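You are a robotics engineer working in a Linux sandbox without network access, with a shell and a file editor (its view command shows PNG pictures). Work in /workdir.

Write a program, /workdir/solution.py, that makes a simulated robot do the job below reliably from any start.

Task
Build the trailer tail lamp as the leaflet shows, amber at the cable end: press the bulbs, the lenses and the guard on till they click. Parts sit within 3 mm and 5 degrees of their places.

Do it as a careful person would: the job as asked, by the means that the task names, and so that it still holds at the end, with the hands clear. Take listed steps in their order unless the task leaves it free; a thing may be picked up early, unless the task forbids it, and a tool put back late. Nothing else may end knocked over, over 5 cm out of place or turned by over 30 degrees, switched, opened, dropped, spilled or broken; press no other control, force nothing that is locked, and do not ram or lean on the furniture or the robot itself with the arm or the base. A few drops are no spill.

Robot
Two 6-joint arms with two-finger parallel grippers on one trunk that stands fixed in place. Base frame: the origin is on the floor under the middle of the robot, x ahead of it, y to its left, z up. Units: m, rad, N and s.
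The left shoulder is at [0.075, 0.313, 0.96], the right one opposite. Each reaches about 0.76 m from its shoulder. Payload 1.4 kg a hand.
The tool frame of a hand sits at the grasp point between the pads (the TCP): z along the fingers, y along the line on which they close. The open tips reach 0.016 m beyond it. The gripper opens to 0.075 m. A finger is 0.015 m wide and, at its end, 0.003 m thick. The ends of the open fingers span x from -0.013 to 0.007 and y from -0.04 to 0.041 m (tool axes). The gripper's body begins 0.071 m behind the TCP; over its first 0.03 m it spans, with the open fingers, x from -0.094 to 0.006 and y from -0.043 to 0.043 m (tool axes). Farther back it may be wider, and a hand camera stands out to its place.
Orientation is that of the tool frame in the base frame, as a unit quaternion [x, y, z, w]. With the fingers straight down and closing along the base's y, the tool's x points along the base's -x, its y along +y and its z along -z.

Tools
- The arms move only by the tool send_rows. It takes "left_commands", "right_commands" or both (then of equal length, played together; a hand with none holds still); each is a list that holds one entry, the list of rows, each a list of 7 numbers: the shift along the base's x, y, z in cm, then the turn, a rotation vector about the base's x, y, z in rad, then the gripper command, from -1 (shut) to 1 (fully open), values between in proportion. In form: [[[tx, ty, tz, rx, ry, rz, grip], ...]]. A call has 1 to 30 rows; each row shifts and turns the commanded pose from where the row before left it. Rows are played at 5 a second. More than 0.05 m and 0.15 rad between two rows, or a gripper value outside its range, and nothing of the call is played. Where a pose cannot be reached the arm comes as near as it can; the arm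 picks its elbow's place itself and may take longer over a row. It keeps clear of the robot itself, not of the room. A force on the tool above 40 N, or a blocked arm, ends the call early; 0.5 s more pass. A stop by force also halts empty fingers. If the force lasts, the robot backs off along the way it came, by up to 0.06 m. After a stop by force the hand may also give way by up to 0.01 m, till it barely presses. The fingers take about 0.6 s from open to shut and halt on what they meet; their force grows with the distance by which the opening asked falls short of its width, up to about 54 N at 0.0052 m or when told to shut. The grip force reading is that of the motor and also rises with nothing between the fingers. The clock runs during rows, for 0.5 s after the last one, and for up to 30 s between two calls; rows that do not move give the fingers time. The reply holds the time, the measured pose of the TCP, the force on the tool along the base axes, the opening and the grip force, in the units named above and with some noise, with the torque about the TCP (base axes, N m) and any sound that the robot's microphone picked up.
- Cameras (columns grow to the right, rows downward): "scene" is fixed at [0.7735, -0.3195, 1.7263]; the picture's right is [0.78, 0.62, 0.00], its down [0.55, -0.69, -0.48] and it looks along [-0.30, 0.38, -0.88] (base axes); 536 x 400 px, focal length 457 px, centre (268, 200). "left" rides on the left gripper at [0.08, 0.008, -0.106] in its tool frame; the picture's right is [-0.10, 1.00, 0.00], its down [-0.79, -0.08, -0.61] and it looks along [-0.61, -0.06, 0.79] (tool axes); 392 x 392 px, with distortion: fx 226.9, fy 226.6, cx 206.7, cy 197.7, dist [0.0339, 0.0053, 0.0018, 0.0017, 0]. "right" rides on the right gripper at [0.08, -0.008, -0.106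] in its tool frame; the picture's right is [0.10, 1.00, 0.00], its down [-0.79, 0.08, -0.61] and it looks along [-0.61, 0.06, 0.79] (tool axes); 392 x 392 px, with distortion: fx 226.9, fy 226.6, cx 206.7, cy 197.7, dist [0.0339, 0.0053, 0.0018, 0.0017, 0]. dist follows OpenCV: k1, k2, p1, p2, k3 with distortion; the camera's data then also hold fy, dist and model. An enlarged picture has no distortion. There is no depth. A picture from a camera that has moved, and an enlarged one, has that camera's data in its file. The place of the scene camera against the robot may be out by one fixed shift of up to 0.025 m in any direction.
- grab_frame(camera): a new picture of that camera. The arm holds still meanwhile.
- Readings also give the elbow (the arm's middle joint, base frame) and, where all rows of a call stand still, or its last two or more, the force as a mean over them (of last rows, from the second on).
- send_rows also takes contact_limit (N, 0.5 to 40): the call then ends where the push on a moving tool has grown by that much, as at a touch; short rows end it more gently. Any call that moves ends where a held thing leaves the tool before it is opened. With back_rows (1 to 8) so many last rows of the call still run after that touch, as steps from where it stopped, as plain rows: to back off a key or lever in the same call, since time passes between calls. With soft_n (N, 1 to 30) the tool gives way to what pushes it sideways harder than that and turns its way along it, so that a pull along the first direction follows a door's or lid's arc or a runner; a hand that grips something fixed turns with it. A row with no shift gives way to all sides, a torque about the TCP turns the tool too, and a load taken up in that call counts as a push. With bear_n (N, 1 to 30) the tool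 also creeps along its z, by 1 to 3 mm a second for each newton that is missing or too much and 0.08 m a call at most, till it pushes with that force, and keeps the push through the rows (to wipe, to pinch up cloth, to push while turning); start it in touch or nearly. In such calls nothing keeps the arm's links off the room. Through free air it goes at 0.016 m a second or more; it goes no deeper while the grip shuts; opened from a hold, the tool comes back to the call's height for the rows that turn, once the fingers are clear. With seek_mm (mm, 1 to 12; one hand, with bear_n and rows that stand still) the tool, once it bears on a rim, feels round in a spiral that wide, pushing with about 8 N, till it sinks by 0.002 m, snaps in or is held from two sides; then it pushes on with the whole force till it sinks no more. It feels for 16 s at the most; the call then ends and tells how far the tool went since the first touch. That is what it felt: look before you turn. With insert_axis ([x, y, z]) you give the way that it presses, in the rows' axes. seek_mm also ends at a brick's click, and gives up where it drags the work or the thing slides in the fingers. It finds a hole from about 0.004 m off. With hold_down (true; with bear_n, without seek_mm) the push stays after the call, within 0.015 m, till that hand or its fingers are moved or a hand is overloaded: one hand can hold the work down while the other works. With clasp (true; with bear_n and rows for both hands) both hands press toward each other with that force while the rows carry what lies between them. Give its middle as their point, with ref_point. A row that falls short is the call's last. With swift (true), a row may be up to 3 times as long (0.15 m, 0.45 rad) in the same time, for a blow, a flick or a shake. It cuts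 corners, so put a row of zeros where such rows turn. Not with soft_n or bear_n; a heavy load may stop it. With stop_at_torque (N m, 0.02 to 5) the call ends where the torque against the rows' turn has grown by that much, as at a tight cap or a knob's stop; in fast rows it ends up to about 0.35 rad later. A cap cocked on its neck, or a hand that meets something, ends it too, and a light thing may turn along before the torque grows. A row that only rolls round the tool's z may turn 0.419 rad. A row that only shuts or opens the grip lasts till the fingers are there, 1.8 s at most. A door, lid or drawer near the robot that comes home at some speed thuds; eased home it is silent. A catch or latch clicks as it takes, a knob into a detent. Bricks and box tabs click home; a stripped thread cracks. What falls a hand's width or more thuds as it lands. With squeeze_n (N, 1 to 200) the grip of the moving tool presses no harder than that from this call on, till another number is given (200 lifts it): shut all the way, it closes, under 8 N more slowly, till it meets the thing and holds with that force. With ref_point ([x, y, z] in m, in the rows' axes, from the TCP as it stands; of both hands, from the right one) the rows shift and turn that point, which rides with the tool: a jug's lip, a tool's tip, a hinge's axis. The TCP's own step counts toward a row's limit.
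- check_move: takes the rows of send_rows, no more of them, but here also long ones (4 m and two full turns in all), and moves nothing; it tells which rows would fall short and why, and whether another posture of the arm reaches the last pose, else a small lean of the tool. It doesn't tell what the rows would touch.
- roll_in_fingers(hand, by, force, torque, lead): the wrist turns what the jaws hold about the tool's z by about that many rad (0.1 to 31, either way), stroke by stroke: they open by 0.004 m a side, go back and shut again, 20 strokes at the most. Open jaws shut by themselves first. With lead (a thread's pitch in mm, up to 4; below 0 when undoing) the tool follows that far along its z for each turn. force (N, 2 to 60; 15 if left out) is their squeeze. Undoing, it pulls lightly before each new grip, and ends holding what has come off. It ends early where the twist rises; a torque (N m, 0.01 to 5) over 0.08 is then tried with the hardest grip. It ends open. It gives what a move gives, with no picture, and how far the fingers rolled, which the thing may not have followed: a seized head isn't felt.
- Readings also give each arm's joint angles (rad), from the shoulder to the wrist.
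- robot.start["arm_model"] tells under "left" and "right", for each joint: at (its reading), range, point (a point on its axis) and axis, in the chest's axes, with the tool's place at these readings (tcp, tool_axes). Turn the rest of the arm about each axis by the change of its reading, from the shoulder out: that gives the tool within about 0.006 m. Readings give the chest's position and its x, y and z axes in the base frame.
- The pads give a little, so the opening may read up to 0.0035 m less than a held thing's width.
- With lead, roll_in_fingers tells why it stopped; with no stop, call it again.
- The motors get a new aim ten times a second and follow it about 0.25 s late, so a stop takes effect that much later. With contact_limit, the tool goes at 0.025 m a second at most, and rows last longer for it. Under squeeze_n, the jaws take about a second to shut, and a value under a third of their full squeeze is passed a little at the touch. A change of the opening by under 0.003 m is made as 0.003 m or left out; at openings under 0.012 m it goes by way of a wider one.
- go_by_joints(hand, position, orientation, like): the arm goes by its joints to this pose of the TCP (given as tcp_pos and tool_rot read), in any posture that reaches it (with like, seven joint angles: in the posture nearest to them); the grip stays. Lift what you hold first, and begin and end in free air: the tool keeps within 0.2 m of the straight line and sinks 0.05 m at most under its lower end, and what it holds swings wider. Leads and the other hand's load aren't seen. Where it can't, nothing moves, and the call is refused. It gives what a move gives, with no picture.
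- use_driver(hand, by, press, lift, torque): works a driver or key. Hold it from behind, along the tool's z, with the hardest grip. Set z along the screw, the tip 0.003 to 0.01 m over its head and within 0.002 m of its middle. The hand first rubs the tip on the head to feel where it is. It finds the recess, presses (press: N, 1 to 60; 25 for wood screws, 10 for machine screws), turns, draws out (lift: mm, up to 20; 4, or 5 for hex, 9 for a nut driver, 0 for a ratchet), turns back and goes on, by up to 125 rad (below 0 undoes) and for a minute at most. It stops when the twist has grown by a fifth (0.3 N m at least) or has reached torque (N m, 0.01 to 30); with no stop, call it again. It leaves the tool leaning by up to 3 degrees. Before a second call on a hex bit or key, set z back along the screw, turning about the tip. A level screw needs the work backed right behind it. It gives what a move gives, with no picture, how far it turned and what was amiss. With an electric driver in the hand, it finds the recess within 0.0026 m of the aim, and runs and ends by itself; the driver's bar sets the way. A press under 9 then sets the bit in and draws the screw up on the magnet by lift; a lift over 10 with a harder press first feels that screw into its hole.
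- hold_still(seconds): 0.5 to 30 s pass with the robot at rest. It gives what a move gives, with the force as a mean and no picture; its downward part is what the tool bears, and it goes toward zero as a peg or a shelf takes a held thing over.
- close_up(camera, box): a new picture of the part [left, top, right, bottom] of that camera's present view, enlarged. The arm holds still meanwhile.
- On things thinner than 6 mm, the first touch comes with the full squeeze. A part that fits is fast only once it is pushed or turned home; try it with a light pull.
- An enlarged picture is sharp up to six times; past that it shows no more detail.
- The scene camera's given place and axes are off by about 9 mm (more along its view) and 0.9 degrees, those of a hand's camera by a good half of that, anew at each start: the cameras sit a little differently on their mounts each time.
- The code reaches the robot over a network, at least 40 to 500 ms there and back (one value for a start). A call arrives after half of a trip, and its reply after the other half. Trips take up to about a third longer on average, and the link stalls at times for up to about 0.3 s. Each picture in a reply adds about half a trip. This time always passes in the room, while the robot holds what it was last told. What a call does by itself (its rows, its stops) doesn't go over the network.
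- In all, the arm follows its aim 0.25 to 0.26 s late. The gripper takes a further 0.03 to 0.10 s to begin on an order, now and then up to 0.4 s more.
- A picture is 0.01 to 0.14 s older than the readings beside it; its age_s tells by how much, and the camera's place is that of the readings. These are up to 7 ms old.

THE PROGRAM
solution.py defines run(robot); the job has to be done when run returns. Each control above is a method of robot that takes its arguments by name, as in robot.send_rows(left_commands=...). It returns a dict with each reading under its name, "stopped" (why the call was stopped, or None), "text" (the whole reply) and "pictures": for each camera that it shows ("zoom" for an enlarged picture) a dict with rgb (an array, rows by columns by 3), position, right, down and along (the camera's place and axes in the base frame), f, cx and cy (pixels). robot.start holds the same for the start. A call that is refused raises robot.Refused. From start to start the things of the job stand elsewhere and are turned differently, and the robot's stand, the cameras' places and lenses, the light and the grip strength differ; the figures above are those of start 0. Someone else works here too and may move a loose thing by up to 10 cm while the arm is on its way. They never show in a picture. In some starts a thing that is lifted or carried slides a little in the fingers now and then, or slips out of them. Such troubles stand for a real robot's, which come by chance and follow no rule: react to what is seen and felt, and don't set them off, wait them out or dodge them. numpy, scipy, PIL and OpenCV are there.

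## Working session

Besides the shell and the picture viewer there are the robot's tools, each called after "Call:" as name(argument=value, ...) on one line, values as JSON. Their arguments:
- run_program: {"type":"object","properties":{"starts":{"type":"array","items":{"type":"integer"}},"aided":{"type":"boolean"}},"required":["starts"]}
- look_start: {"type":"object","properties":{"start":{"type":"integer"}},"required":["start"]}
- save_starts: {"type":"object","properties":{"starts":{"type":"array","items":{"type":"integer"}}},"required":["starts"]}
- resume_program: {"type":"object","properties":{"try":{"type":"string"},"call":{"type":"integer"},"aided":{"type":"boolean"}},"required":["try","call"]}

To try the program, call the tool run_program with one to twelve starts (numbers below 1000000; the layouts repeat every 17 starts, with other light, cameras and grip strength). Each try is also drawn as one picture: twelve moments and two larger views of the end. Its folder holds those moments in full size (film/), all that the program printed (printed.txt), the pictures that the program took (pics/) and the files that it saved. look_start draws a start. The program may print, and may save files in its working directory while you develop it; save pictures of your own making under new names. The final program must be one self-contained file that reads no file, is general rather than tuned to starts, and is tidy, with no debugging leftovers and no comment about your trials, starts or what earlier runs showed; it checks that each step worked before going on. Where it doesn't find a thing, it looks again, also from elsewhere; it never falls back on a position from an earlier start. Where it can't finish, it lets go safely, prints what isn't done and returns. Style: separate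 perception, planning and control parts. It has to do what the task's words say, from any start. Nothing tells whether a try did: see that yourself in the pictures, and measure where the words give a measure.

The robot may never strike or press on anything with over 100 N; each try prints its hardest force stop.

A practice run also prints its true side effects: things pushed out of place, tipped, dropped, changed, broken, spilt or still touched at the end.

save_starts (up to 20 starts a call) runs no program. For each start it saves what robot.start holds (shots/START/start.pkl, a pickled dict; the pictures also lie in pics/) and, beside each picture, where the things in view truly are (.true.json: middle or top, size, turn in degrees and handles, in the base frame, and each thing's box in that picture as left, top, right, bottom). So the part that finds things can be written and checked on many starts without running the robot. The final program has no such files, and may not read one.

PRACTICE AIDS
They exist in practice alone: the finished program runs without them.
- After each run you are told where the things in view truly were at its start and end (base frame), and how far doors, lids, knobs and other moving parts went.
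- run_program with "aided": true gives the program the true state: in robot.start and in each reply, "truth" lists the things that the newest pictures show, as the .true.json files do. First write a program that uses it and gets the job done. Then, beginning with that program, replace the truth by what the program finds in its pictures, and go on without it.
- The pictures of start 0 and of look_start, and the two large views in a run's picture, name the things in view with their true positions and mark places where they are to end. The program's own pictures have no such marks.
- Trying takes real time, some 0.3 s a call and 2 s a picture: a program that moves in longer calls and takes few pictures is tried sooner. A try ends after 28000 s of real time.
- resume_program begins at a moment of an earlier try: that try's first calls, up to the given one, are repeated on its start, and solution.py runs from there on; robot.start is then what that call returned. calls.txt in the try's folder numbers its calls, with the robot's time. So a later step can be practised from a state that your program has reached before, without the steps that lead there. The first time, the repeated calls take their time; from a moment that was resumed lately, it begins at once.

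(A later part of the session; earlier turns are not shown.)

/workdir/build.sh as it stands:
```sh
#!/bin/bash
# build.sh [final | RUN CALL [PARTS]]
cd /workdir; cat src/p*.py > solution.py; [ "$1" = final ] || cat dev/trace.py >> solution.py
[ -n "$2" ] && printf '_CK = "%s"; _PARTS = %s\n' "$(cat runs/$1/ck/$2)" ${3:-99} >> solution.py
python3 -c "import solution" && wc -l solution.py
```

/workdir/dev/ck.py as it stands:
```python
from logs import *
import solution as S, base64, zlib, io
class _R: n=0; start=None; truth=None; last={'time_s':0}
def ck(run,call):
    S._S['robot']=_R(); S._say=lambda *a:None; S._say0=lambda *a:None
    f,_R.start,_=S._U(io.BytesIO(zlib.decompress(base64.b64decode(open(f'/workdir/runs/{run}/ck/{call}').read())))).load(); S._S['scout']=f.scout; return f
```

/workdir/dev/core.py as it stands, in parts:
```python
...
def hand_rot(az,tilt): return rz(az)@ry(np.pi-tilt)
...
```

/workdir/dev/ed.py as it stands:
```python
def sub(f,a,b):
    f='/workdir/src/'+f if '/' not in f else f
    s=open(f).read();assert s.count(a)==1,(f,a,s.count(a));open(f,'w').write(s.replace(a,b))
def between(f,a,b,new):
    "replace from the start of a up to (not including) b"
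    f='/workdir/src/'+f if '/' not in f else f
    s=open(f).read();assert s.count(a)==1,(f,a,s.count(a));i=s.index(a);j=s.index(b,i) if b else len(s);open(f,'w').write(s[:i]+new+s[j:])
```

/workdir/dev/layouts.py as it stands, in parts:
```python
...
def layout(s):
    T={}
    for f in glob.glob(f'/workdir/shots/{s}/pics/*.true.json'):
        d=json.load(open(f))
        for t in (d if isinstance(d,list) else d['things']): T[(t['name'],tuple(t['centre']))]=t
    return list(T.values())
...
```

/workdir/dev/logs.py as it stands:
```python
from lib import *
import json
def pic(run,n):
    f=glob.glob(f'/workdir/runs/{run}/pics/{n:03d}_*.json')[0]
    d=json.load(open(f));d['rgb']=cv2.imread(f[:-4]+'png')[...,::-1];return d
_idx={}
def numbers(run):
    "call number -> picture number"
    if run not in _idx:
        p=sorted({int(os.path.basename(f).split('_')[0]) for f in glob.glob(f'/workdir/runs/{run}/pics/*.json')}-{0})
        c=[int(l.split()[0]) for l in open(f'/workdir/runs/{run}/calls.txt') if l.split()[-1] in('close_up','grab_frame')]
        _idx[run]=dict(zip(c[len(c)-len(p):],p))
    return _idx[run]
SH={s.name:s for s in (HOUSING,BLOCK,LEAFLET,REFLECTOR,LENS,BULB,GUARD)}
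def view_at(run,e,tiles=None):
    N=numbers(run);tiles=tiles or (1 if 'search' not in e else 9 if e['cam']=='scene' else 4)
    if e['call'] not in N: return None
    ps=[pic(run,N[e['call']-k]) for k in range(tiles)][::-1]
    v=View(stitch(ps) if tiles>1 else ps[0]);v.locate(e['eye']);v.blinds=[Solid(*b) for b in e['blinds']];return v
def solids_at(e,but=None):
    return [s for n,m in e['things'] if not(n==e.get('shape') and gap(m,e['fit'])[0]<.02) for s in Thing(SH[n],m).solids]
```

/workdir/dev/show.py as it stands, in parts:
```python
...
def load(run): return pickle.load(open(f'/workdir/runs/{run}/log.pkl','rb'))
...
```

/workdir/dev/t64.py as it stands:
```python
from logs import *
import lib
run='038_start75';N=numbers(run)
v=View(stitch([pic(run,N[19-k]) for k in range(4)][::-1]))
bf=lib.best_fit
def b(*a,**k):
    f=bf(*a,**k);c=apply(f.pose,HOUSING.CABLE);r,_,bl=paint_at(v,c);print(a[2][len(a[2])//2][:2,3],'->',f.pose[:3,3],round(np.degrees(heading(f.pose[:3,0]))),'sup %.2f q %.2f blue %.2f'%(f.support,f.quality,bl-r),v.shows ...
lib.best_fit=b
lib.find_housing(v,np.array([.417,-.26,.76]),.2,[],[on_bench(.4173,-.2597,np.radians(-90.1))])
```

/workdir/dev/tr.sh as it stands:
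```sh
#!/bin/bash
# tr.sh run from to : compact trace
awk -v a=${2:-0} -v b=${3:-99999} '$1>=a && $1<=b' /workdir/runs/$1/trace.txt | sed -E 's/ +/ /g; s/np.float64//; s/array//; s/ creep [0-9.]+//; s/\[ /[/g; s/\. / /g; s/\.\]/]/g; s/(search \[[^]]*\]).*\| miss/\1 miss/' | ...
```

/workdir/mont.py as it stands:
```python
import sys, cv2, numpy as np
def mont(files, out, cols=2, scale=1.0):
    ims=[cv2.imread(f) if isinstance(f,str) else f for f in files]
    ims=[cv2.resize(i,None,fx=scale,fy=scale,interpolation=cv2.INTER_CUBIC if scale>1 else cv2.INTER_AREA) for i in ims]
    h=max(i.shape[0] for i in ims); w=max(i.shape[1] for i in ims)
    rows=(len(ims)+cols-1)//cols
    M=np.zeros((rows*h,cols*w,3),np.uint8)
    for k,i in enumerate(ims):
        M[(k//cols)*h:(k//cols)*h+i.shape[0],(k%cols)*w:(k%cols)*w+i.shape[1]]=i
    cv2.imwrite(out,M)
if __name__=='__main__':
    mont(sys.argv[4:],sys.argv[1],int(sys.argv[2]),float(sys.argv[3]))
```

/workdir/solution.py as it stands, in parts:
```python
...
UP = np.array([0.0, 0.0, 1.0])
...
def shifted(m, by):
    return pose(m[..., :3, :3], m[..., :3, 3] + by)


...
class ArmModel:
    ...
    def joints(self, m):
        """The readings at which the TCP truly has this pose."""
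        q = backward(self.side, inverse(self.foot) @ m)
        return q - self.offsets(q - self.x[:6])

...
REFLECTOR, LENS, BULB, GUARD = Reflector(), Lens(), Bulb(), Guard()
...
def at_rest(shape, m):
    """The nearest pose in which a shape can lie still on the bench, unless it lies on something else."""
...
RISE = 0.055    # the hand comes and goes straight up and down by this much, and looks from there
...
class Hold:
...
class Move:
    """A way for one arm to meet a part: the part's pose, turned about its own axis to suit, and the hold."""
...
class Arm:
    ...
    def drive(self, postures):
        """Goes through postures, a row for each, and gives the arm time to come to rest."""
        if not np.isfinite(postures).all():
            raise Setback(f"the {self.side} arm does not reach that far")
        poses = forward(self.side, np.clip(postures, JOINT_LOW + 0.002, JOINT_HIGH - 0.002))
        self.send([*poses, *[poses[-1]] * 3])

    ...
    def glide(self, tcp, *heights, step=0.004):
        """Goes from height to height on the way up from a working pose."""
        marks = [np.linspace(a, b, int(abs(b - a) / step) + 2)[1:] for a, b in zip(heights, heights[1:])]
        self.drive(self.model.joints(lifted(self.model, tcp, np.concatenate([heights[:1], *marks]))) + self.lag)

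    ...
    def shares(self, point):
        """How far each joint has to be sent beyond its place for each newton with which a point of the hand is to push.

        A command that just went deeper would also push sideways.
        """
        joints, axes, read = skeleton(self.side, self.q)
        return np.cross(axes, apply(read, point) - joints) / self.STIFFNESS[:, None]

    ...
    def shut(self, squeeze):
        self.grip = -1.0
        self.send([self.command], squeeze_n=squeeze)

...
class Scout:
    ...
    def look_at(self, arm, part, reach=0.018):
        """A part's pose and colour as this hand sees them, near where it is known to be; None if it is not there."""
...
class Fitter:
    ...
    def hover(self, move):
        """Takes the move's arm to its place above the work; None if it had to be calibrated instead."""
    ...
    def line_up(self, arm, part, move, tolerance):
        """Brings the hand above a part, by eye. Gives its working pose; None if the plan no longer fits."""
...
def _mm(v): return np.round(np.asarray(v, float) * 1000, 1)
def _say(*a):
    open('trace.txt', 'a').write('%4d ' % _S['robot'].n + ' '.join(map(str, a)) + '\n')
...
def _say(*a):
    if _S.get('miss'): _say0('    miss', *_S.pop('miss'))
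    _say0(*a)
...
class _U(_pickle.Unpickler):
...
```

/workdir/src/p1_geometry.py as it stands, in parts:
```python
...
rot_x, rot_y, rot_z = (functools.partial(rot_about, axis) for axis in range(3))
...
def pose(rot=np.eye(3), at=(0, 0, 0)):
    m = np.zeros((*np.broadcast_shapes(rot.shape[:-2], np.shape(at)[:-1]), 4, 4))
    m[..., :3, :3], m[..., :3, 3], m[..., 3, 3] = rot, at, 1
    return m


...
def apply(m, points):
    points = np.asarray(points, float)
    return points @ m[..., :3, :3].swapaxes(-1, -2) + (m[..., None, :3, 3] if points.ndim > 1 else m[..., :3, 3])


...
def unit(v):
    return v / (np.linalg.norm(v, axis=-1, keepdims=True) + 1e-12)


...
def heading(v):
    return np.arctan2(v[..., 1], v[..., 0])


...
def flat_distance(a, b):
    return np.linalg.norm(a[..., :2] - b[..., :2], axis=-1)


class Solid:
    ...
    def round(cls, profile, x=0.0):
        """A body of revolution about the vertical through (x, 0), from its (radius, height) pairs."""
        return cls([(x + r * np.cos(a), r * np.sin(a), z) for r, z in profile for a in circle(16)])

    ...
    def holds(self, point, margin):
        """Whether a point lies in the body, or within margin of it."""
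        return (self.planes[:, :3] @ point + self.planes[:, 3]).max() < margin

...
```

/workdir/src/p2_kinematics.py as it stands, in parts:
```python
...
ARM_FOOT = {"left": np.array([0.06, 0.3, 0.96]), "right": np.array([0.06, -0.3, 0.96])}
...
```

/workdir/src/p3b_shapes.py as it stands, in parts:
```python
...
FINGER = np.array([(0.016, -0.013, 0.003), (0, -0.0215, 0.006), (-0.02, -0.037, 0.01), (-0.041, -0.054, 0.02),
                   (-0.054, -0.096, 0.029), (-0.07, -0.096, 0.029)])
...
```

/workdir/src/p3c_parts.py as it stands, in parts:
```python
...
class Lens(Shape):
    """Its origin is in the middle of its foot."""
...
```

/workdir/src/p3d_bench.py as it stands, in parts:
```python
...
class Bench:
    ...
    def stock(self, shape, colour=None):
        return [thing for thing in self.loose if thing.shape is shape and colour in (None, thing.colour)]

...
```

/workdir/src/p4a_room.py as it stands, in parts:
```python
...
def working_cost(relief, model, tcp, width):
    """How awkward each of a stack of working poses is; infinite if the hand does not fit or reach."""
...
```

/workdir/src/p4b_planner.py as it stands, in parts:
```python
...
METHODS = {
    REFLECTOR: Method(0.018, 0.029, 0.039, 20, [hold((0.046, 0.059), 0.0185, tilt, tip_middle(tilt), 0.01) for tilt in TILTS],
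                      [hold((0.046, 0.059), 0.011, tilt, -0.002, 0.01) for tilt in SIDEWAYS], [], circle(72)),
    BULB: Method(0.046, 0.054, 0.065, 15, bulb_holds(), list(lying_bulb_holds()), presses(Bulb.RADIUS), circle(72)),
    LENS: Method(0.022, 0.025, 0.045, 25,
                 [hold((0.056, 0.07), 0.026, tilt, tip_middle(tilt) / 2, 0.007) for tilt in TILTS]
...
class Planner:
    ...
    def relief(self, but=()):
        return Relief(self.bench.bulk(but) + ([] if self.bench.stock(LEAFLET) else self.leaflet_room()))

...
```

View /workdir/v/a.png

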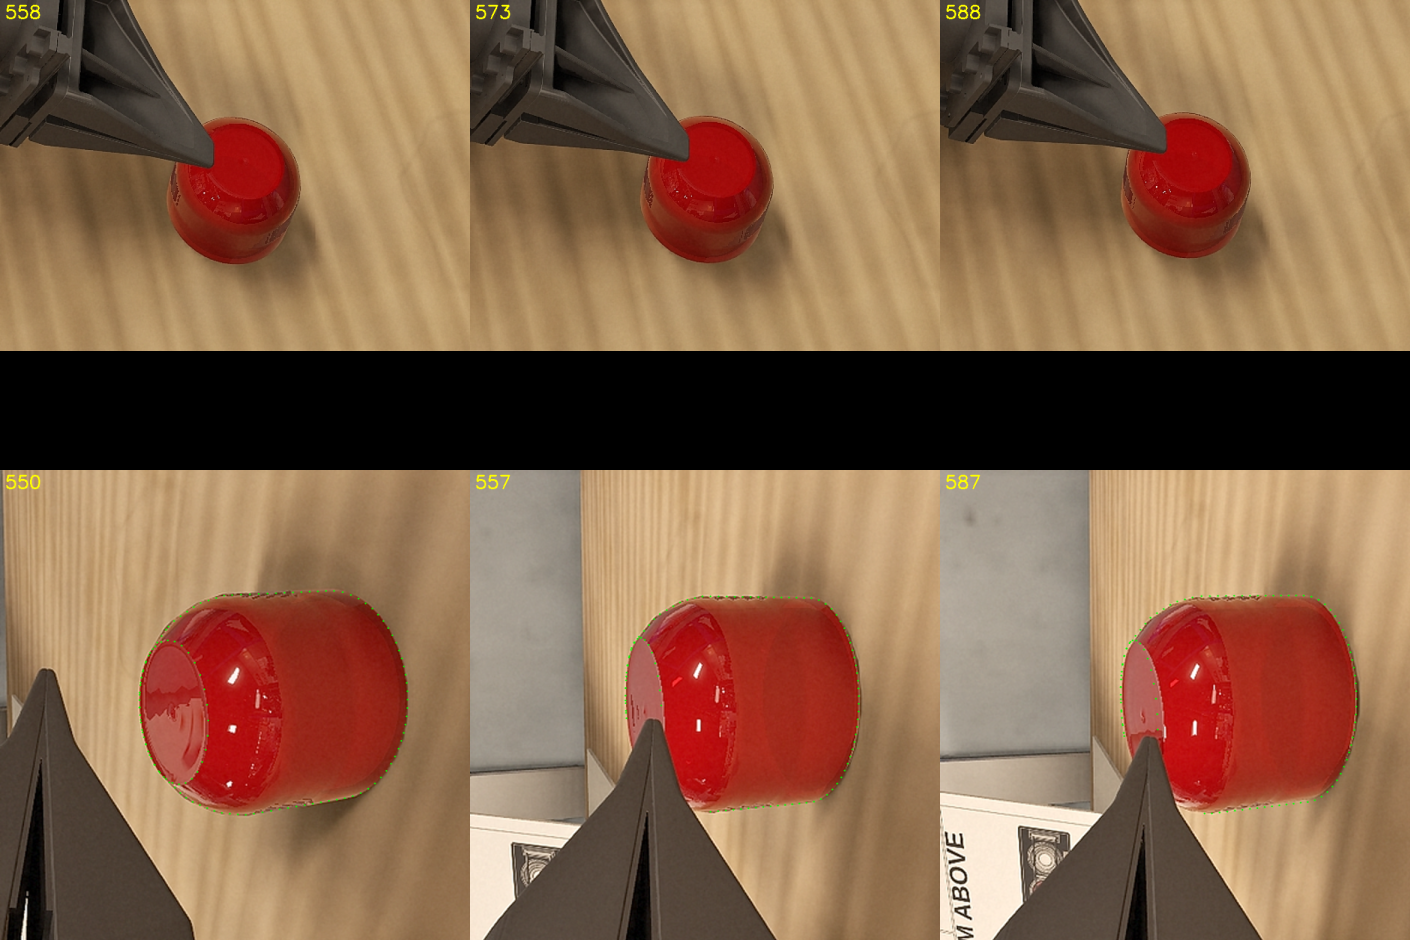

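```bash
cd /workdir; sed -n 1,75p src/p2_kinematics.py; sed -n 1,120p src/p4a_room.py
```

```text
# ======================================================================================================
# Kinematics: the arm as it is read, and the arm as the pictures show it to be
# ======================================================================================================

SIDES = ("left", "right")
ARM_FOOT = {"left": np.array([0.06, 0.3, 0.96]), "right": np.array([0.06, -0.3, 0.96])}
SHOULDER, UPPER_ARM, FOREARM, WRIST, ELBOW_BEND = 0.02, 0.264, 0.25224, 0.074, 0.2402
TOOL = np.array([0.044, 0.0, 0.1663])
# Joints: azimuth, shoulder, elbow, wrist pitch, wrist yaw, roll.
JOINT_LOW = np.array([-2.0, -1.536, ELBOW_BEND + 0.1, -1.536, -1.536, -2.059])
JOINT_HIGH = np.array([2.0, 2.059, 3.054, 1.536, 1.536, 2.059])
FULL_OPENING, NO_LOAD = 0.075, np.zeros((0, 3))
PARKED = {side: np.array([1.8 * np.sign(foot[1]), -0.1, 1.7, 1.3, 0, 0]) for side, foot in ARM_FOOT.items()}


def hand_rot(azimuth, tilt):
    """The fingers lean by tilt towards azimuth and close across it; the camera looks that way too."""
    return rot_z(azimuth) @ rot_y(np.pi - tilt)


def link_pitches(q):
    return np.cumsum(q[..., 1:4], -1) - (0, ELBOW_BEND, 0)


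def skeleton(side, q):
    """A point on each joint's axis, the axes, and the pose of the TCP."""
    plane, pitch = rot_z(q[..., 0]), link_pitches(q)
    steps = np.zeros((*q.shape, 3))
    steps[..., 1, 0] = SHOULDER
    steps[..., 2:5, ::2] = np.stack([np.sin(pitch), np.cos(pitch)], -1) * [[UPPER_ARM], [FOREARM], [WRIST]]
    points = ARM_FOOT[side] + np.cumsum(steps, -2) @ plane.swapaxes(-1, -2)
    wrist = plane @ rot_y(pitch[..., 2])
    hand = wrist @ rot_x(q[..., 4]) @ rot_z(q[..., 5])
    axes = np.stack([plane[..., 2], *[plane[..., 1]] * 3, wrist[..., 0], hand[..., 2]], -2)
    return points, axes, pose(hand, points[..., 5, :] + hand @ TOOL)


def forward(side, q):
    return skeleton(side, q)[2]


def backward(side, m):
    """The joint angles for a pose of the TCP; not numbers if it is too far."""
    w = apply(m, -TOOL) - ARM_FOOT[side]
    azimuth = heading(w)
    r = rot_z(-azimuth) @ m[..., :3, :3]
    pitch = np.arctan2(r[..., 0, 2], r[..., 2, 2]) % (2 * np.pi)
    x, z = np.hypot(w[..., 0], w[..., 1]) - SHOULDER - WRIST * np.sin(pitch), w[..., 2] - WRIST * np.cos(pitch)
    cosine = (x * x + z * z - UPPER_ARM ** 2 - FOREARM ** 2) / (2 * UPPER_ARM * FOREARM)
    bend = np.arccos(np.where(np.abs(cosine) <= 1, cosine, np.nan))
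    shoulder = np.arctan2(x, z) - np.arctan2(FOREARM * np.sin(bend), UPPER_ARM + FOREARM * np.cos(bend))
    elbow = bend + ELBOW_BEND
    return np.stack([azimuth, shoulder, elbow, pitch - shoulder - elbow,
                     -np.arcsin(np.clip(r[..., 1, 2], -1, 1)), np.arctan2(r[..., 1, 0], r[..., 1, 1])], -1)


def joint_room(q):
    """How far the joints are from their nearest end."""
    return np.nan_to_num(np.minimum(q - JOINT_LOW, JOINT_HIGH - q).min(-1), nan=-1.0)


class ArmModel:
    """Maps joint readings to true poses; it learns from pictures of the housing."""

    # Expected sizes of: joint zeros (6), sag (3), the foot's pose (6), the camera's mount (6).
    SPREAD = np.r_[0.004, 0.015, 0.015, 0.05, 0.015, 0.06, [0.008] * 3,
                   [0.03] * 3, 0.012, 0.015, 0.03, [0.004] * 3, [0.006] * 3]
    # The shares of the upper arm, the forearm and the hand in the weight about each joint.
    LEVERS = np.array([[0, 0.5, 0, 0, 0, 0], [0, 0.4, 0.75, 0, 0, 0], [0, 0.1, 0.25, 1, 0, 0]])

    def __init__(self, side, mount):
        self.side, self.given_mount = side, mount
        self.forget()



# ======================================================================================================
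# Planning, 1: room for the hand
# ======================================================================================================

TALLEST_PART = 0.062
RISE = 0.055    # the hand comes and goes straight up and down by this much, and looks from there


class Relief:
    """The height of whatever stands on the bench, on a grid."""
    STEP, CORNER, CELLS = 0.002, np.array([0.0, -1.0]), np.array([550, 1000])

    def __init__(self, solids):
        self.maps = {0: np.full(self.CELLS[::-1], BENCH_Z, np.float32)}
        for solid in solids:
            cells = self.cells(solid.points)
            low, high = cells.min(0), cells.max(0) + 1
            covered = cv2.fillConvexPoly(np.zeros((high - low)[::-1], np.uint8), cv2.convexHull(cells - low), 1)
            rows, columns = np.nonzero(covered)
            places = (np.c_[columns, rows] + low) * self.STEP + self.CORNER
            roof = solid.planes[solid.planes[:, 2] > 0.05]
            top = (-(places @ roof[:, :2].T + roof[:, 3]) / roof[:, 2]).min(1)
            np.maximum.at(self.maps[0], (rows + low[1], columns + low[0]), top)

    def cells(self, points):
        return np.clip((points[..., :2] - self.CORNER) / self.STEP + 0.5, 0, self.CELLS - 1).astype(np.int32)

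    def headroom(self, points, margin):
        """How far the lowest of each set of points is above all that stands within margin of it."""
        steps = round(margin / self.STEP)
        if steps not in self.maps:
            square = cv2.dilate(self.maps[0], np.ones((3, 3), np.uint8), iterations=(steps + 1) // 2)
            self.maps[steps] = cv2.dilate(square, cv2.getStructuringElement(cv2.MORPH_CROSS, (3, 3)), iterations=steps // 2)
        cells = self.cells(points)
        return (points[..., 2] - self.maps[steps][cells[..., 1], cells[..., 0]]).min(-1)


def finger_points(width, depths):
    """Points on the edges of both fingers, in the tool frame, for each of a stack of openings."""
    z, back, thick = FINGER[::-1].T
    half = np.asarray(width)[..., None, None] / 2
    edges = np.array([(x, side * y, depth, side) for depth in depths for side in (-1, 1)
                      for x in np.linspace(np.interp(depth, z, back), FINGER_FRONT, 3)
                      for y in (-0.005 if depth > 0 else 0, np.interp(depth, z, thick))])
    return edges[:, :3] + half * edges[:, 3:] * (0, 1, 0)


def finger_ends(tcp, width):
    return apply(tcp, finger_points(width, (0.016, 0.008, 0, -0.01, -0.02, -0.03)))


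BODY_POINTS = np.array([*itertools.product(np.linspace(-0.098, 0.007, 5), np.linspace(-0.047, 0.047, 4), [-0.064]),
                        *PALM.points, (0.03, 0, -0.116), (0.055, 0, -0.116),
                        *((x, y, z) for x, z in ((0.091, -0.1), (0.107, -0.12), (0.087, -0.135)) for y in (-0.021, 0, 0.021))])


def hand_body(tcp, width):
    return np.concatenate([apply(tcp, BODY_POINTS), apply(tcp, finger_points(width, (-0.041, -0.054)))], -2)


def arm_headroom(relief, model, q, margin):
    """The headroom of the forearm and of the wrist's motors, taken as balls."""
    joints, axes, _ = skeleton(model.side, q + model.offsets(q))
    balls = np.stack([joints[..., 2:4, :].mean(-2), joints[..., 3, :], joints[..., 4, :],
                      joints[..., 4, :] - 0.07 * axes[..., 4, :]], -2)
    return relief.headroom(apply(model.foot, balls), 0.044 + margin) - 0.048


def trunk_room(model, q, width):
    """How much more than needed the hand is off the robot's trunk: as the robot reckons it, and truly."""
    rooms = []
    for tcp, needed in ((forward(model.side, q), 0.019), (forward(model.side, q + model.offsets(q)), 0.01)):
        points = np.concatenate([hand_body(tcp, width), apply(tcp, finger_points(width, (0.016, -0.01)))], -2)
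        rooms += [solid.distance(points).min(-1) - needed for solid in TRUNK]
    return np.min(rooms, axis=0)


def lifted(model, tcp, height):
    """The pose this high on the way up from a working pose. Close to the trunk, that way bends away from it."""
    slant = np.interp((inverse(model.foot) @ tcp)[..., 0, 3], (0.205, 0.23), (0.8, 0))
    return shifted(tcp, np.multiply.outer(height, UP) + np.multiply.outer(slant * np.maximum(0, height - 0.012), (1, 0, 0)))


def working_cost(relief, model, tcp, width):
    """How awkward each of a stack of working poses is; infinite if the hand does not fit or reach."""
    midway = lifted(model, tcp, 0.025)
    q, raised = model.joints(tcp), model.joints(lifted(model, tcp, RISE))
    room = np.minimum(joint_room(q), joint_room(raised) + 0.02)
    swerve = np.abs((midway - tcp)[:, 0, 3] * tcp[:, 0, 1])
    cost = 2 * np.maximum(0, 1 - room / 0.35) ** 2 + 2 * np.maximum(0, 1 - q[:, 2]) + 200 * swerve
    cost = np.where((room > 0.04) & (swerve < 0.006), cost, np.inf)
    left = np.nonzero(cost < np.inf)[0]
    ends, body = finger_ends(tcp[left], width[left]), hand_body(tcp[left], width[left])
    tightness, clear = np.full(len(left), np.inf), np.arange(len(left))
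    for margin, price in ((0.002, 2.5), (0.004, 1.0), (0.006, 0.4), (0.01, 0.0)):
        clear = clear[(relief.headroom(ends[clear], margin) > 0.002) & (relief.headroom(body[clear], 2 * margin) > 1.5 * margin)]
        tightness[clear] = price
    cost[left] += tightness
    left = left[tightness < np.inf]
    room = np.min([*(trunk_room(model, each, width[left]) for each in (q[left], model.joints(midway[left]), raised[left])),
                   arm_headroom(relief, model, q[left], 0.012)], axis=0)
    fits = (room > 0) & (relief.headroom(finger_ends(midway[left], width[left]), 0.002) > 0.002)
    sight = np.linspace(model.camera(raised[left])[:, :3, 3], tcp[left, :3, 3], 12, axis=1)[:, :8]
    cost[left] += np.where(fits, np.maximum(0, 1.5 - room / 0.015) + 3 * (relief.headroom(sight, 0.006) < 0), np.inf)
    return cost


def travel_room(relief, model, q, width, load, margin=0.02):
    """The headroom at each of a stack of postures: over the relief, and also over any part that it may lack."""
    tcp = model.tcp(q)
    points = np.concatenate([hand_body(tcp, width), apply(tcp, np.r_[finger_points(width, (0.016, -0.01)), load])], -2)
    room = np.minimum(relief.headroom(points, margin), arm_headroom(relief, model, q, margin))
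    return room, np.minimum(room, points[..., 2].min(-1) - BENCH_Z - TALLEST_PART)


def joint_distance(a, b):
    return np.abs((a - b) * (1.6, 1.4, 1.2, 1, 1, 0.8)).max(-1)
```

```bash
cd /workdir; for r in 034_start70 033_start53 032_start36; do echo $r; grep -E "DRAG" runs/$r/trace.txt | cut -c1-130; done; ls shots | tr '\n' ' '; cat dev/layouts.py
```

```text
034_start70
 562  DRAG ('right cost 0.4 tilt 0 az 123 at [ 774. -170.  740.] w 0', array([-59. , -10.7,   0. ]))
 584  DRAG ('right cost 2.7 tilt 0 az 124 at [ 793. -147.  740.] w 0', array([-58.7, -12.3,   0. ]))
 589  DRAG ('right cost 1.0 tilt 0 az 124 at [ 784. -148.  740.] w 0', array([-58.7, -12.3,   0. ]))
 692  DRAG ('left cost 1.1 tilt 0 az 65 at [683.  18. 740.] w 0', array([-36.1,  47.9,   0. ]))
 704  DRAG None
033_start53
 589  DRAG ('right cost 0.4 tilt 0 az 126 at [ 788. -118.  740.] w 0', array([-58.2, -14.6,   0. ]))
 610  DRAG ('right cost 3.4 tilt 0 az 116 at [ 814. -104.  740.] w 0', array([-58.1, -15.1,   0. ]))
 615  DRAG ('right cost 1.2 tilt 0 az 115 at [ 805. -110.  740.] w 0', array([-58.1, -14.8,   0. ]))
 680  DRAG None
032_start36
 618  DRAG ('right cost 0.0 tilt 0 az -77 at [ 762. -138.  740.] w 0', array([-58.5, -13.5,   0. ]))
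 639  DRAG ('right cost 0.2 tilt 0 az 125 at [ 778. -138.  740.] w 0', array([-58.5, -13.2,   0. ]))
 644  DRAG ('right cost 0.0 tilt 0 az 125 at [ 772. -135.  740.] w 0', array([-58.5, -13.5,   0. ]))
 709  DRAG None
0 1 10 11 12 13 14 15 16 2 3 4 5 6 7 8 9 import json,glob,numpy as np
def layout(s):
    T={}
    for f in glob.glob(f'/workdir/shots/{s}/pics/*.true.json'):
        d=json.load(open(f))
        for t in (d if isinstance(d,list) else d['things']): T[(t['name'],tuple(t['centre']))]=t
    return list(T.values())
if __name__=='__main__':
  for s in range(17):
    L=layout(s);o=[]
    for n,k in (('housing','H'),('guard','G'),('reflector','R'),('bulb','B'),('lens','L')):
        o.append(k+' '+' '.join('%d,%d'%(round(t['centre'][0]*100),round(t['centre'][1]*100))+(('/%d'%t['yaw'] if t['tilt']>20 or k!='B' else '/up') if k in'HGB' else '') for t in L if n in t['name']))
    print(s,' | '.join(o))
```

```bash
cd /workdir/dev; export OMP_NUM_THREADS=1; cd ..; ./build.sh >/dev/null; cd dev; cat > t65.py <<'EOF'
from ck import *
f=ck('038_start70',541);b=f.bench;m=f.scout.arms['right'].model
lens=b.stock(S.LENS,'red')[0];rel=f.planner.relief(but=[lens])
foot=apply(m.foot,ARM_FOOT['right'])
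way=unit((lens.middle-foot)*(1,1,0));print(flat_distance(lens.middle,foot),flat_distance(lens.middle,ARM_FOOT['right']))
def reach(h,w):
    best=None
    for d in np.arange(-.09,.06,.002):
        ms=pose(rot_z(heading(way)+np.linspace(-.6,.6,13)),lens.pose[:3,3]+d*way)
        c=S.working_cost(rel,m,ms@h,np.full(13,w))
        if c.min()<np.inf: best=(round(d*1000),round(c.min(),1),c.argmin()-6)
    return best
for h in S.METHODS[S.LENS].holds[-4:]: print('hold',reach(h.tcp,.07))
for tilt in (55,62,68,72,76,80,84):
    print('drag',tilt,[reach(pose(hand_rot(0, np.radians(tilt)) @ rot_z(roll * np.pi / 2), (.025, 0, Lens.HEIGHT))@ pose(at=(0.003, 0.003 * np.sign(roll), -.016)),0) for roll in(-1,1,-1.25,1.25)])
for roll in (0,20,35,50):
  for z in (.02,.028,.036):
    print('pinch',roll,z,[(tilt,reach(pose(hand_rot(0,np.radians(tilt))@rot_z(np.radians(roll)),(0,0,z))@pose(at=(0.003,0,-.014)),.07)) for tilt in (50,55,59,63,67)])
EOF
python3 t65.py
```

```text
0.7422338778000799 0.7258577138266489
hold (-82, np.float64(1.7), np.int64(0))
hold (-50, np.float64(2.2), np.int64(0))
hold (-30, np.float64(2.2), np.int64(0))
hold (-16, np.float64(3.5), np.int64(0))
drag 55 [(-20, np.float64(2.0), np.int64(3)), (-20, np.float64(2.1), np.int64(-3)), (-14, np.float64(2.2), np.int64(1)), (-18, np.float64(2.2), np.int64(0))]
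drag 62 [(-4, np.float64(2.5), np.int64(3)), (-4, np.float64(2.5), np.int64(-3)), (0, np.float64(2.6), np.int64(2)), (-6, np.float64(2.2), np.int64(0))]
drag 68 [(4, np.float64(2.1), np.int64(3)), (4, np.float64(2.2), np.int64(-3)), (8, np.float64(5.2), np.int64(2)), (2, np.float64(5.2), np.int64(0))]
drag 72 [(8, np.float64(2.3), np.int64(3)), (8, np.float64(2.3), np.int64(-3)), None, None]
drag 76 [(10, np.float64(2.4), np.int64(3)), (10, np.float64(2.4), np.int64(-3)), None, None]
drag 80 [(10, np.float64(2.4), np.int64(3)), (10, np.float64(2.4), np.int64(-3)), None, None]
drag 84 [(8, np.float64(3.0), np.int64(3)), (8, np.float64(3.0), np.int64(-3)), None, None]
pinch 0 0.02 [(50, (-42, np.float64(2.0), np.int64(0))), (55, (-24, np.float64(3.2), np.int64(0))), (59, None), (63, None), (67, None)]
pinch 0 0.028 [(50, (-42, np.float64(2.5), np.int64(0))), (55, (-24, np.float64(3.0), np.int64(0))), (59, None), (63, None), (67, None)]
pinch 0 0.036 [(50, (-44, np.float64(1.9), np.int64(0))), (55, (-26, np.float64(1.8), np.int64(0))), (59, (-12, np.float64(2.7), np.int64(0))), (63, None), (67, None)]
pinch 20 0.02 [(50, None), (55, None), (59, None), (63, None), (67, None)]
pinch 20 0.028 [(50, (-40, np.float64(3.1), np.int64(-1))), (55, (-22, np.float64(3.4), np.int64(-1))), (59, None), (63, None), (67, None)]
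pinch 20 0.036 [(50, (-42, np.float64(1.7), np.int64(-1))), (55, (-24, np.float64(2.2), np.int64(-1))), (59, (-10, np.float64(2.7), np.int64(-1))), (63, None), (67, None)]
pinch 35 0.02 [(50, None), (55, None), (59, None), (63, None), (67, None)]
pinch 35 0.028 [(50, (-36, np.float64(2.3), np.int64(-1))), (55, (-18, np.float64(2.8), np.int64(-1))), (59, None), (63, None), (67, None)]
pinch 35 0.036 [(50, (-36, np.float64(2.7), np.int64(-2))), (55, (-20, np.float64(2.1), np.int64(-1))), (59, (-6, np.float64(2.9), np.int64(-1))), (63, (4, np.float64(4.8), np.int64(-1))), (67, None)]
pinch 50 0.02 [(50, None), (55, None), (59, None), (63, None), (67, None)]
pinch 50 0.028 [(50, None), (55, None), (59, None), (63, None), (67, None)]
pinch 50 0.036 [(50, (-30, np.float64(1.9), np.int64(-2))), (55, (-14, np.float64(2.1), np.int64(-2))), (59, (-2, np.float64(2.2), np.int64(-2))), (63, (8, np.float64(2.5), np.int64(-2))), (67, (16, np.float64(3.3), np.int64(-2)))]
```

Call:
save_starts(starts=[19,36,53,70,1702,1719,1736,1753,1770,1787,1804,1821])

```text
shots/19: start.pkl, pics/000_scene.true.json, pics/000_right.true.json, pics/000_left.true.json
shots/36: start.pkl, pics/000_scene.true.json, pics/000_right.true.json, pics/000_left.true.json
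shots/53: start.pkl, pics/000_scene.true.json, pics/000_right.true.json, pics/000_left.true.json
shots/70: start.pkl, pics/000_scene.true.json, pics/000_right.true.json, pics/000_left.true.json
shots/1702: start.pkl, pics/000_scene.true.json, pics/000_right.true.json, pics/000_left.true.json
shots/1719: start.pkl, pics/000_scene.true.json, pics/000_right.true.json, pics/000_left.true.json
shots/1736: start.pkl, pics/000_scene.true.json, pics/000_right.true.json, pics/000_left.true.json
shots/1753: start.pkl, pics/000_scene.true.json, pics/000_right.true.json, pics/000_left.true.json
shots/1770: start.pkl, pics/000_scene.true.json, pics/000_right.true.json, pics/000_left.true.json
shots/1787: start.pkl, pics/000_scene.true.json, pics/000_right.true.json, pics/000_left.true.json
shots/1804: start.pkl, pics/000_scene.true.json, pics/000_right.true.json, pics/000_left.true.json
shots/1821: start.pkl, pics/000_scene.true.json, pics/000_right.true.json, pics/000_left.true.json
```

```bash
cd /workdir/dev; cat > t66.py <<'EOF'
from layouts import *
import os
for s in sorted(map(int,os.listdir('/workdir/shots'))):
    L=layout(s)
    d=sorted([(round(min(np.hypot(t['centre'][0]-.06,t['centre'][1]-y) for y in(-.3,.3)),3),t['name'][:7]) for t in L if 'lens' in t['name'] or 'guard' in t['name']])[::-1]
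    print(s,s%17,[(float(a),b) for a,b in d[:3]])
EOF
python3 t66.py
```

```text
0 0 [(0.716, 'red len'), (0.667, 'white l'), (0.64, 'red len')]
1 1 [(0.52, 'white l'), (0.476, 'red len'), (0.441, 'stone g')]
2 2 [(0.75, 'red len'), (0.687, 'white l'), (0.606, 'amber l')]
3 3 [(0.69, 'red len'), (0.622, 'white l'), (0.506, 'red len')]
4 4 [(0.587, 'white l'), (0.502, 'red len'), (0.474, 'red len')]
5 5 [(0.611, 'white l'), (0.525, 'stone g'), (0.49, 'red len')]
6 6 [(0.639, 'red len'), (0.574, 'white l'), (0.521, 'stone g')]
7 7 [(0.624, 'red len'), (0.582, 'white l'), (0.532, 'red len')]
8 8 [(0.585, 'red len'), (0.582, 'white l'), (0.49, 'red len')]
9 9 [(0.577, 'white l'), (0.546, 'stone g'), (0.518, 'red len')]
10 10 [(0.618, 'white l'), (0.525, 'red len'), (0.474, 'red len')]
11 11 [(0.538, 'red len'), (0.485, 'stone g'), (0.451, 'amber l')]
12 12 [(0.721, 'red len'), (0.587, 'amber l'), (0.56, 'white l')]
13 13 [(0.65, 'white l'), (0.593, 'stone g'), (0.516, 'red len')]
14 14 [(0.714, 'white l'), (0.689, 'red len'), (0.614, 'red len')]
15 15 [(0.683, 'white l'), (0.633, 'red len'), (0.604, 'amber l')]
16 16 [(0.686, 'white l'), (0.684, 'red len'), (0.577, 'amber l')]
19 2 [(0.75, 'red len'), (0.687, 'white l'), (0.606, 'amber l')]
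36 2 [(0.75, 'red len'), (0.687, 'white l'), (0.606, 'amber l')]
53 2 [(0.75, 'red len'), (0.687, 'white l'), (0.606, 'amber l')]
70 2 [(0.75, 'red len'), (0.687, 'white l'), (0.606, 'amber l')]
1702 2 [(0.75, 'red len'), (0.687, 'white l'), (0.606, 'amber l')]
1719 2 [(0.75, 'red len'), (0.687, 'white l'), (0.606, 'amber l')]
1736 2 [(0.75, 'red len'), (0.687, 'white l'), (0.606, 'amber l')]
1753 2 [(0.75, 'red len'), (0.687, 'white l'), (0.606, 'amber l')]
1770 2 [(0.75, 'red len'), (0.687, 'white l'), (0.606, 'amber l')]
1787 2 [(0.75, 'red len'), (0.687, 'white l'), (0.606, 'amber l')]
1804 2 [(0.75, 'red len'), (0.687, 'white l'), (0.606, 'amber l')]
1821 2 [(0.75, 'red len'), (0.687, 'white l'), (0.606, 'amber l')]
```

```bash
cd /workdir; cat > dev/exp_drag3.py <<'EOF'

def _resume(robot):
    fitter, robot.start, robot.n = _U(_io.BytesIO(_zlib.decompress(_b64.b64decode(_CK)))).load(); _S['scout'] = scout = fitter.scout
    bench, planner = fitter.bench, fitter.planner
    scout.scene_credit = 0
    lens = bench.stock(LENS, 'red')[0]; arm = scout.arms['right']
    for tilt, roll, beyond, force in ((84, 1, .012, 4), (80, 1, .012, 4), (80, -1, .012, 4), (76, 1, .012, 4), (68, 1, .012, 4), (76, 1, .025, 4), (72, -1, .025, 4), (68, 1, .025, 4), (62, 1, .025, 4), (72, 1, .008, 4)):
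        r = hand_rot(0, np.radians(tilt)) @ rot_z(roll * np.pi / 2)
        corners = np.array([(x, y, .016) for x in (-.013, .007) for y in (-.003, .003)]); z = corners @ r[2]; tip = corners[z < z.min() + 1e-4].mean(0)
        h = pose(r, (beyond, 0, Lens.HEIGHT)) @ pose(at=-tip)
        way = unit((ARM_FOOT['right'] - lens.middle) * (1, 1, 0))
        ms = pose(rot_z(heading(-way) + np.linspace(-0.6, 0.6, 13)), lens.pose[:3, 3])
        c = working_cost(planner.relief(but=[lens]), arm.model, ms @ h, np.zeros(13))
        _say('VARIANT', tilt, roll, beyond, force, c.min(), c.argmin())
        if c.min() == np.inf: continue
        move = Move(c.min(), 'right', ms[c.argmin()], Hold(h, 0, 0))
        try:
            fitter.hover(move); arm.shut(40); fitter.replans = 8
            tcp = fitter.line_up(arm, lens, move, 0.0025)
            if tcp is None: continue
            arm.glide(tcp, 0.028, -0.003, step=0.003)
            arm.drive([arm.model.joints(tcp) + arm.lag - arm.shares(tip) @ (force * UP)])
            before = scout.look_at(arm, lens).pose[:3, 3]; t0 = apply(arm.tcp, tip)
            _say('RESULT start', _mm(rot_z(-heading(tcp[:3, 2])) @ (t0 - before)))
            shift = 0.012 * way
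            arm.drive(arm.model.joints(shifted(tcp, np.outer(np.r_[0, np.linspace(0, 1, 8)], shift))) + arm.lag - arm.shares(tip) @ (force * UP))
            went = apply(arm.tcp, tip) - t0
            seen = scout.look_at(arm, lens, 0.025)
            _say('RESULT tip', _mm(went), 'lens', seen and _mm(seen.pose[:3, 3] - before))
            if seen: lens.pose = at_rest(LENS, seen.pose)
            arm.glide(shifted(tcp, shift), 0, RISE)
        except Setback as e: _say('RESULT', e)
EOF
./build.sh 038_start70 541 && cat dev/exp_drag3.py >> solution.py
```

```text
2442 solution.py
```

Call:
resume_program(try="038_start70", call=541)

```text
start 70: the program ran to its end; ended at 1511 s after 123 calls; force stops 0; side effects: none; picture: runs/041_start70/film.png
truly, at the start (base frame, m): tail lamp housing middle [0.462, 0.031, 0.757], turned -39.0 degrees; reflector middle [0.498, 0.253, 0.751], turned -170.0 degrees; reflector middle [0.27, 0.227, 0.751], turned 33.0 degrees; reflector middle [0.403, 0.344, 0.751], turned 153.0 degrees; reflector middle [0.205, 0.407, 0.751], turned 121.0 degrees; amber bulb middle [0.346, -0.14, 0.75], turned -71.0 degrees; amber lens middle [0.665, -0.339, 0.763], turned 102.0 degrees; clear bulb middle [0.244, -0.031, 0.75], turned -76.0 degrees; red lens middle [0.792, -0.136, 0.763], turned 136.0 degrees; clear bulb middle [0.512, -0.184, 0.75], turned 163.0 degrees; red lens middle [0.64, -0.14, 0.763], turned -73.0 degrees; clear bulb middle [0.405, -0.033, 0.75], turned 37.0 degrees; white lens middle [0.701, 0.052, 0.763], turned -4.0 degrees; stone guard middle [0.545, 0.098, 0.771], turned -45.0 degrees
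truly, at the end (base frame, m): tail lamp housing middle [0.463, 0.031, 0.757], turned -39.0 degrees; reflector middle [0.504, -0.003, 0.769], turned -137.0 degrees; reflector middle [0.557, -0.046, 0.769], turned 90.0 degrees; amber lens middle [0.4, 0.083, 0.785], turned 137.0 degrees; clear bulb middle [0.505, -0.003, 0.778], turned 161.0 degrees; red lens middle [0.748, -0.145, 0.763], turned 136.0 degrees; red lens middle [0.452, 0.04, 0.785], turned 12.0 degrees; clear bulb middle [0.557, -0.046, 0.778], turned -138.0 degrees; white lens middle [0.701, 0.052, 0.763], turned -4.0 degrees; stone guard middle [0.545, 0.098, 0.771], turned -45.0 degrees; end cover middle [-0.191, 0.665, 0.755], turned -45.0 degrees; field yoke middle [-0.258, 0.753, 0.774], turned -45.0 degrees; leaflet middle [0.72, 0.272, 0.873], turned -40.0 degrees; silicone lube can middle [1.146, -0.056, 0.844], turned -36.0 degrees; carb cleaner can middle [0.29, 0.799, 0.838], turned -36.0 degrees; brake cleaner can middle [0.21, 0.896, 0.838], turned -50.0 degrees
```

```bash
cd /workdir; W=200 dev/tr.sh 040_start70 | grep -E "RESULT|VARIANT"
```

```text
awk: fatal: cannot open file `/workdir/runs/040_start70/trace.txt' for reading: No such file or directory
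```

```bash
cd /workdir; W=200 dev/tr.sh 041_start70 | grep -E "RESULT|VARIANT"
```

```text
 541 VARIANT 84 1 0.012 4 0.8830861960103648 4
 554 RESULT start [12.4 -5.9 47.5]
 556 RESULT tip [-11.6 -2.9 -0.2] lens [-4.6 -0.7 2 ]
 557 VARIANT 80 1 0.012 4 0.18152826973100256 4
 565 RESULT start [12.3 -2.3 45.3]
 567 RESULT tip [-11 -2.3 0.1] lens [-2.7 0.2 1.5]
 568 VARIANT 80 -1 0.012 4 0.17462240908429139 9
 577 RESULT start [9.4 -5.8 44.3]
 579 RESULT tip [-10.3 -2.1 1.3] lens [-1.3 0.8 0.6]
 580 VARIANT 76 1 0.012 4 0.1504759629625405 5
 589 RESULT start [13 -2.7 44.3]
 591 RESULT tip [-10.5 -1.4 0.3] lens [0.5 0.2 -0.1]
 592 VARIANT 68 1 0.012 4 0.23690971136299943 4
 601 RESULT start [13.4 -0.4 44.4]
 603 RESULT tip [-8.8 -1.5 0.2] lens [0.3 0.3 -0.1]
 604 VARIANT 76 1 0.025 4 0.40478116905486683 4
 612 RESULT start [23.3 -3.2 45.1]
 614 RESULT tip [-10.2 -3.2 0.5] lens [-9.5 -2.3 0.7]
 615 VARIANT 72 -1 0.025 4 0.2554893304527779 9
 624 RESULT start [23.8 -5.5 42.8]
 626 RESULT tip [-9.9 -2.4 0.3] lens [-9.9 -2.2 -0 ]
 627 VARIANT 68 1 0.025 4 0.07996417313063287 4
 636 RESULT start [24.8 -2.5 42.7]
 638 RESULT tip [-9.7 -1.8 0.3] lens [-9.5 -1.9 -0.2]
 639 VARIANT 62 1 0.025 4 0.04428276355818201 4
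 649 RESULT start [26.7 -2.1 41 ]
 651 RESULT tip [-6.9 -1 0.7] lens [-6.3 -1.1 -0.1]
 652 VARIANT 72 1 0.008 4 0.0 5
 661 RESULT start [10.7 -2.1 44.4]
 663 RESULT tip [-10.1 -0.8 0.4] lens [0.4 1 -0.2]
```

```bash
cd /workdir/dev; cat > /tmp/e.py <<'EOF'
from ed import *
between('p4b_planner.py','# The finger has to lie flat','\n\n@dataclass(frozen=True, eq=False)\nclass Method','''# The finger hooks over the top's far edge. Where it falls short of that, it lies flat on the top, and partly slides.
DRAGS = [Hold(pose(hand_rot(0, np.radians(tilt)) @ rot_z(roll * np.pi / 2), (beyond, 0, Lens.HEIGHT))
              @ pose(at=(0.003, 0.003 * roll, -FINGER[0, 0])), 0, 0, 0.04 * (tilt - 55) + 400 * (0.026 - beyond))
         for tilt, beyond in (*itertools.product((55, 62, 68, 72, 76), (0.026, 0.022)), (84, 0.012), (84, 0)) for roll in (-1, 1)]
''')
EOF
python3 /tmp/e.py 2>&1 || PYTHONPATH=$PYTHONPATH:. python3 /tmp/e.py; cat lib.py | head -40; export OMP_NUM_THREADS=1; python3 t64.py
```

```text
Traceback (most recent call last):
  File "/tmp/e.py", line 1, in <module>
    from ed import *
ModuleNotFoundError: No module named 'ed'
import glob,pickle,sys,os,time
for _f in sorted(glob.glob('/workdir/src/p*.py')): exec(compile(open(_f).read(),_f,'exec'))
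np.set_printoptions(precision=4,suppress=True,linewidth=170)
def thing(truth,name): return [t for t in truth if name in t['name']]
def true_housing(truth):
    h=thing(truth,'housing')[0];return on_bench(*h['centre'][:2],np.radians(h['yaw']))@pose(at=[.02,0,0])
def draw(view,shape,m,k=2,col=(0,255,0),im=None,solids=()):
    if im is None: im=cv2.resize((255*(view.rgb[...,::-1]/255.)**.8).astype(np.uint8),None,fx=k,fy=k,interpolation=cv2.INTER_CUBIC)
    if shape is not None:
        for u in outline_in(view,shape,m,solids)[1]: cv2.circle(im,tuple(np.round(((u+.5)*k-.5)*16).astype(int)),14,col,-1,cv2.LINE_AA,4)
    return im
sys.path.insert(0,'/workdir')
from mont import mont
def load(run): return pickle.load(open(f'/workdir/runs/{run}/log.pkl','rb'))
def view_of(e):
    if e['cam']=='scene': return View(e['pic'])
    M=ArmModel(e['cam'],e['mount']);M.adopt(e['x'])
    return View(e['pic'],M,e['q'],[s.placed(inverse(M.mount)) for s in hand_solids(e['width'],.002)])
def nearest(truth,name,p): return min(thing(truth,name),key=lambda t:np.linalg.norm(np.array(t['centre'])-p))
def lying_bulb(c,az,tilt=np.radians(79)):
    "globe centre pose for a bulb with middle c whose cap points to az"
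    R=rot_z(az)@rot_y(-tilt);return pose(R,np.array(c)+R[:,2]*.008)
def top_view(v,m,xs,ys,z,k=2000,gam=.7):
    X,Y=np.meshgrid(np.arange(*xs,1/k),np.arange(*ys,1/k));px=v.project(apply(m,np.stack([X,Y,z+0*X],-1))).astype(np.float32)
    im=cv2.remap(v.rgb[...,::-1].copy(),px[...,0],px[...,1],cv2.INTER_CUBIC);im=(255*(im/255.)**gam).astype(np.uint8)
    for x in np.arange(np.ceil(xs[0]*50),xs[1]*50)/50:
        for y in np.arange(np.ceil(ys[0]*50),ys[1]*50)/50: cv2.circle(im,(int((x-xs[0])*k),int((y-ys[0])*k)),1,(0,255,0) if abs(x)>1e-6 and abs(y)>1e-6 else (0,0,255),-1)
    return im
def survey_data(s):
    f=glob.glob(f'/workdir/runs/01[56]_start{s}/log.pkl')[0];d=pickle.load(open(f,'rb'))
    from layouts import layout
    d['layout']=layout(s%17);return d
[ 0.385 -0.28 ] -> [ 0.3883 -0.2778  0.736 ] -90 sup 0.92 q 0.86 blue 0.26 True [615.6841 125.7295]
[ 0.385 -0.28 ] -> [ 0.3882 -0.2778  0.7361] 90 sup 0.73 q 0.70 blue -0.16 False [-52.8608 247.1162]
[ 0.389 -0.28 ] -> [ 0.3882 -0.2778  0.7361] 90 sup 0.73 q 0.69 blue -0.16 False [-52.8534 247.1186]
[ 0.389 -0.28 ] -> [ 0.3883 -0.2778  0.736 ] -90 sup 0.92 q 0.86 blue 0.26 True [615.6851 125.7294]
[ 0.3811 -0.3492] -> [ 0.3884 -0.3459  0.7345] -90 sup 0.89 q 0.87 blue -0.15 True [475.2445 151.3023]
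[ 0.3811 -0.3492] -> [ 0.3884 -0.3459  0.7344] 90 sup 0.66 q 0.64 blue -0.08 False [-148.5486  264.475 ]
[ 0.3851 -0.3496] -> [ 0.3884 -0.3459  0.7344] 90 sup 0.66 q 0.64 blue -0.08 False [-148.55    264.4742]
[ 0.3851 -0.3496] -> [ 0.3884 -0.3459  0.7345] -90 sup 0.89 q 0.87 blue -0.15 True [475.2434 151.3025]
[ 0.385 -0.208] -> [ 0.3883 -0.2098  0.7374] -90 sup 0.72 q 0.67 blue -0.49 False [766.9926  98.2839]
[ 0.385 -0.208] -> [ 0.3881 -0.2098  0.7376] 90 sup 0.57 q 0.52 blue -0.21 True [ 48.6716 228.6126]
[ 0.4173 -0.2597] -> [ 0.3891 -0.282   0.7339] -92 sup 0.30 q 0.31 blue 1.05 True [591.8218 139.3412]
[ 0.3883 -0.1419] -> [ 0.3882 -0.1418  0.7389] -90 sup 0.55 q 0.50 blue -0.43 False [931.4113  68.4727]
[ 0.3883 -0.2099] -> [ 0.3883 -0.2098  0.7374] -90 sup 0.72 q 0.67 blue -0.49 False [767.0141  98.2813]
[ 0.3884 -0.2779] -> [ 0.3883 -0.2778  0.736 ] -90 sup 0.92 q 0.86 blue 0.26 True [615.6866 125.7301]
[ 0.3884 -0.3459] -> [ 0.3884 -0.3459  0.7345] -90 sup 0.89 q 0.87 blue -0.15 True [475.2463 151.3032]
[ 0.3884 -0.4138] -> [ 0.3884 -0.4138  0.7329] -90 sup 0.85 q 0.85 blue -0.16 True [345.2174 174.943 ]
[ 0.3884 -0.4818] -> [ 0.3884 -0.4818  0.7314] -90 sup 0.81 q 0.43 blue -0.16 True [224.17   196.8015]
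[ 0.3885 -0.5498] -> [ 0.388  -0.5376  0.7302] -90 sup 0.42 q 0.03 blue -0.04 True [133.6873 214.0992]
```

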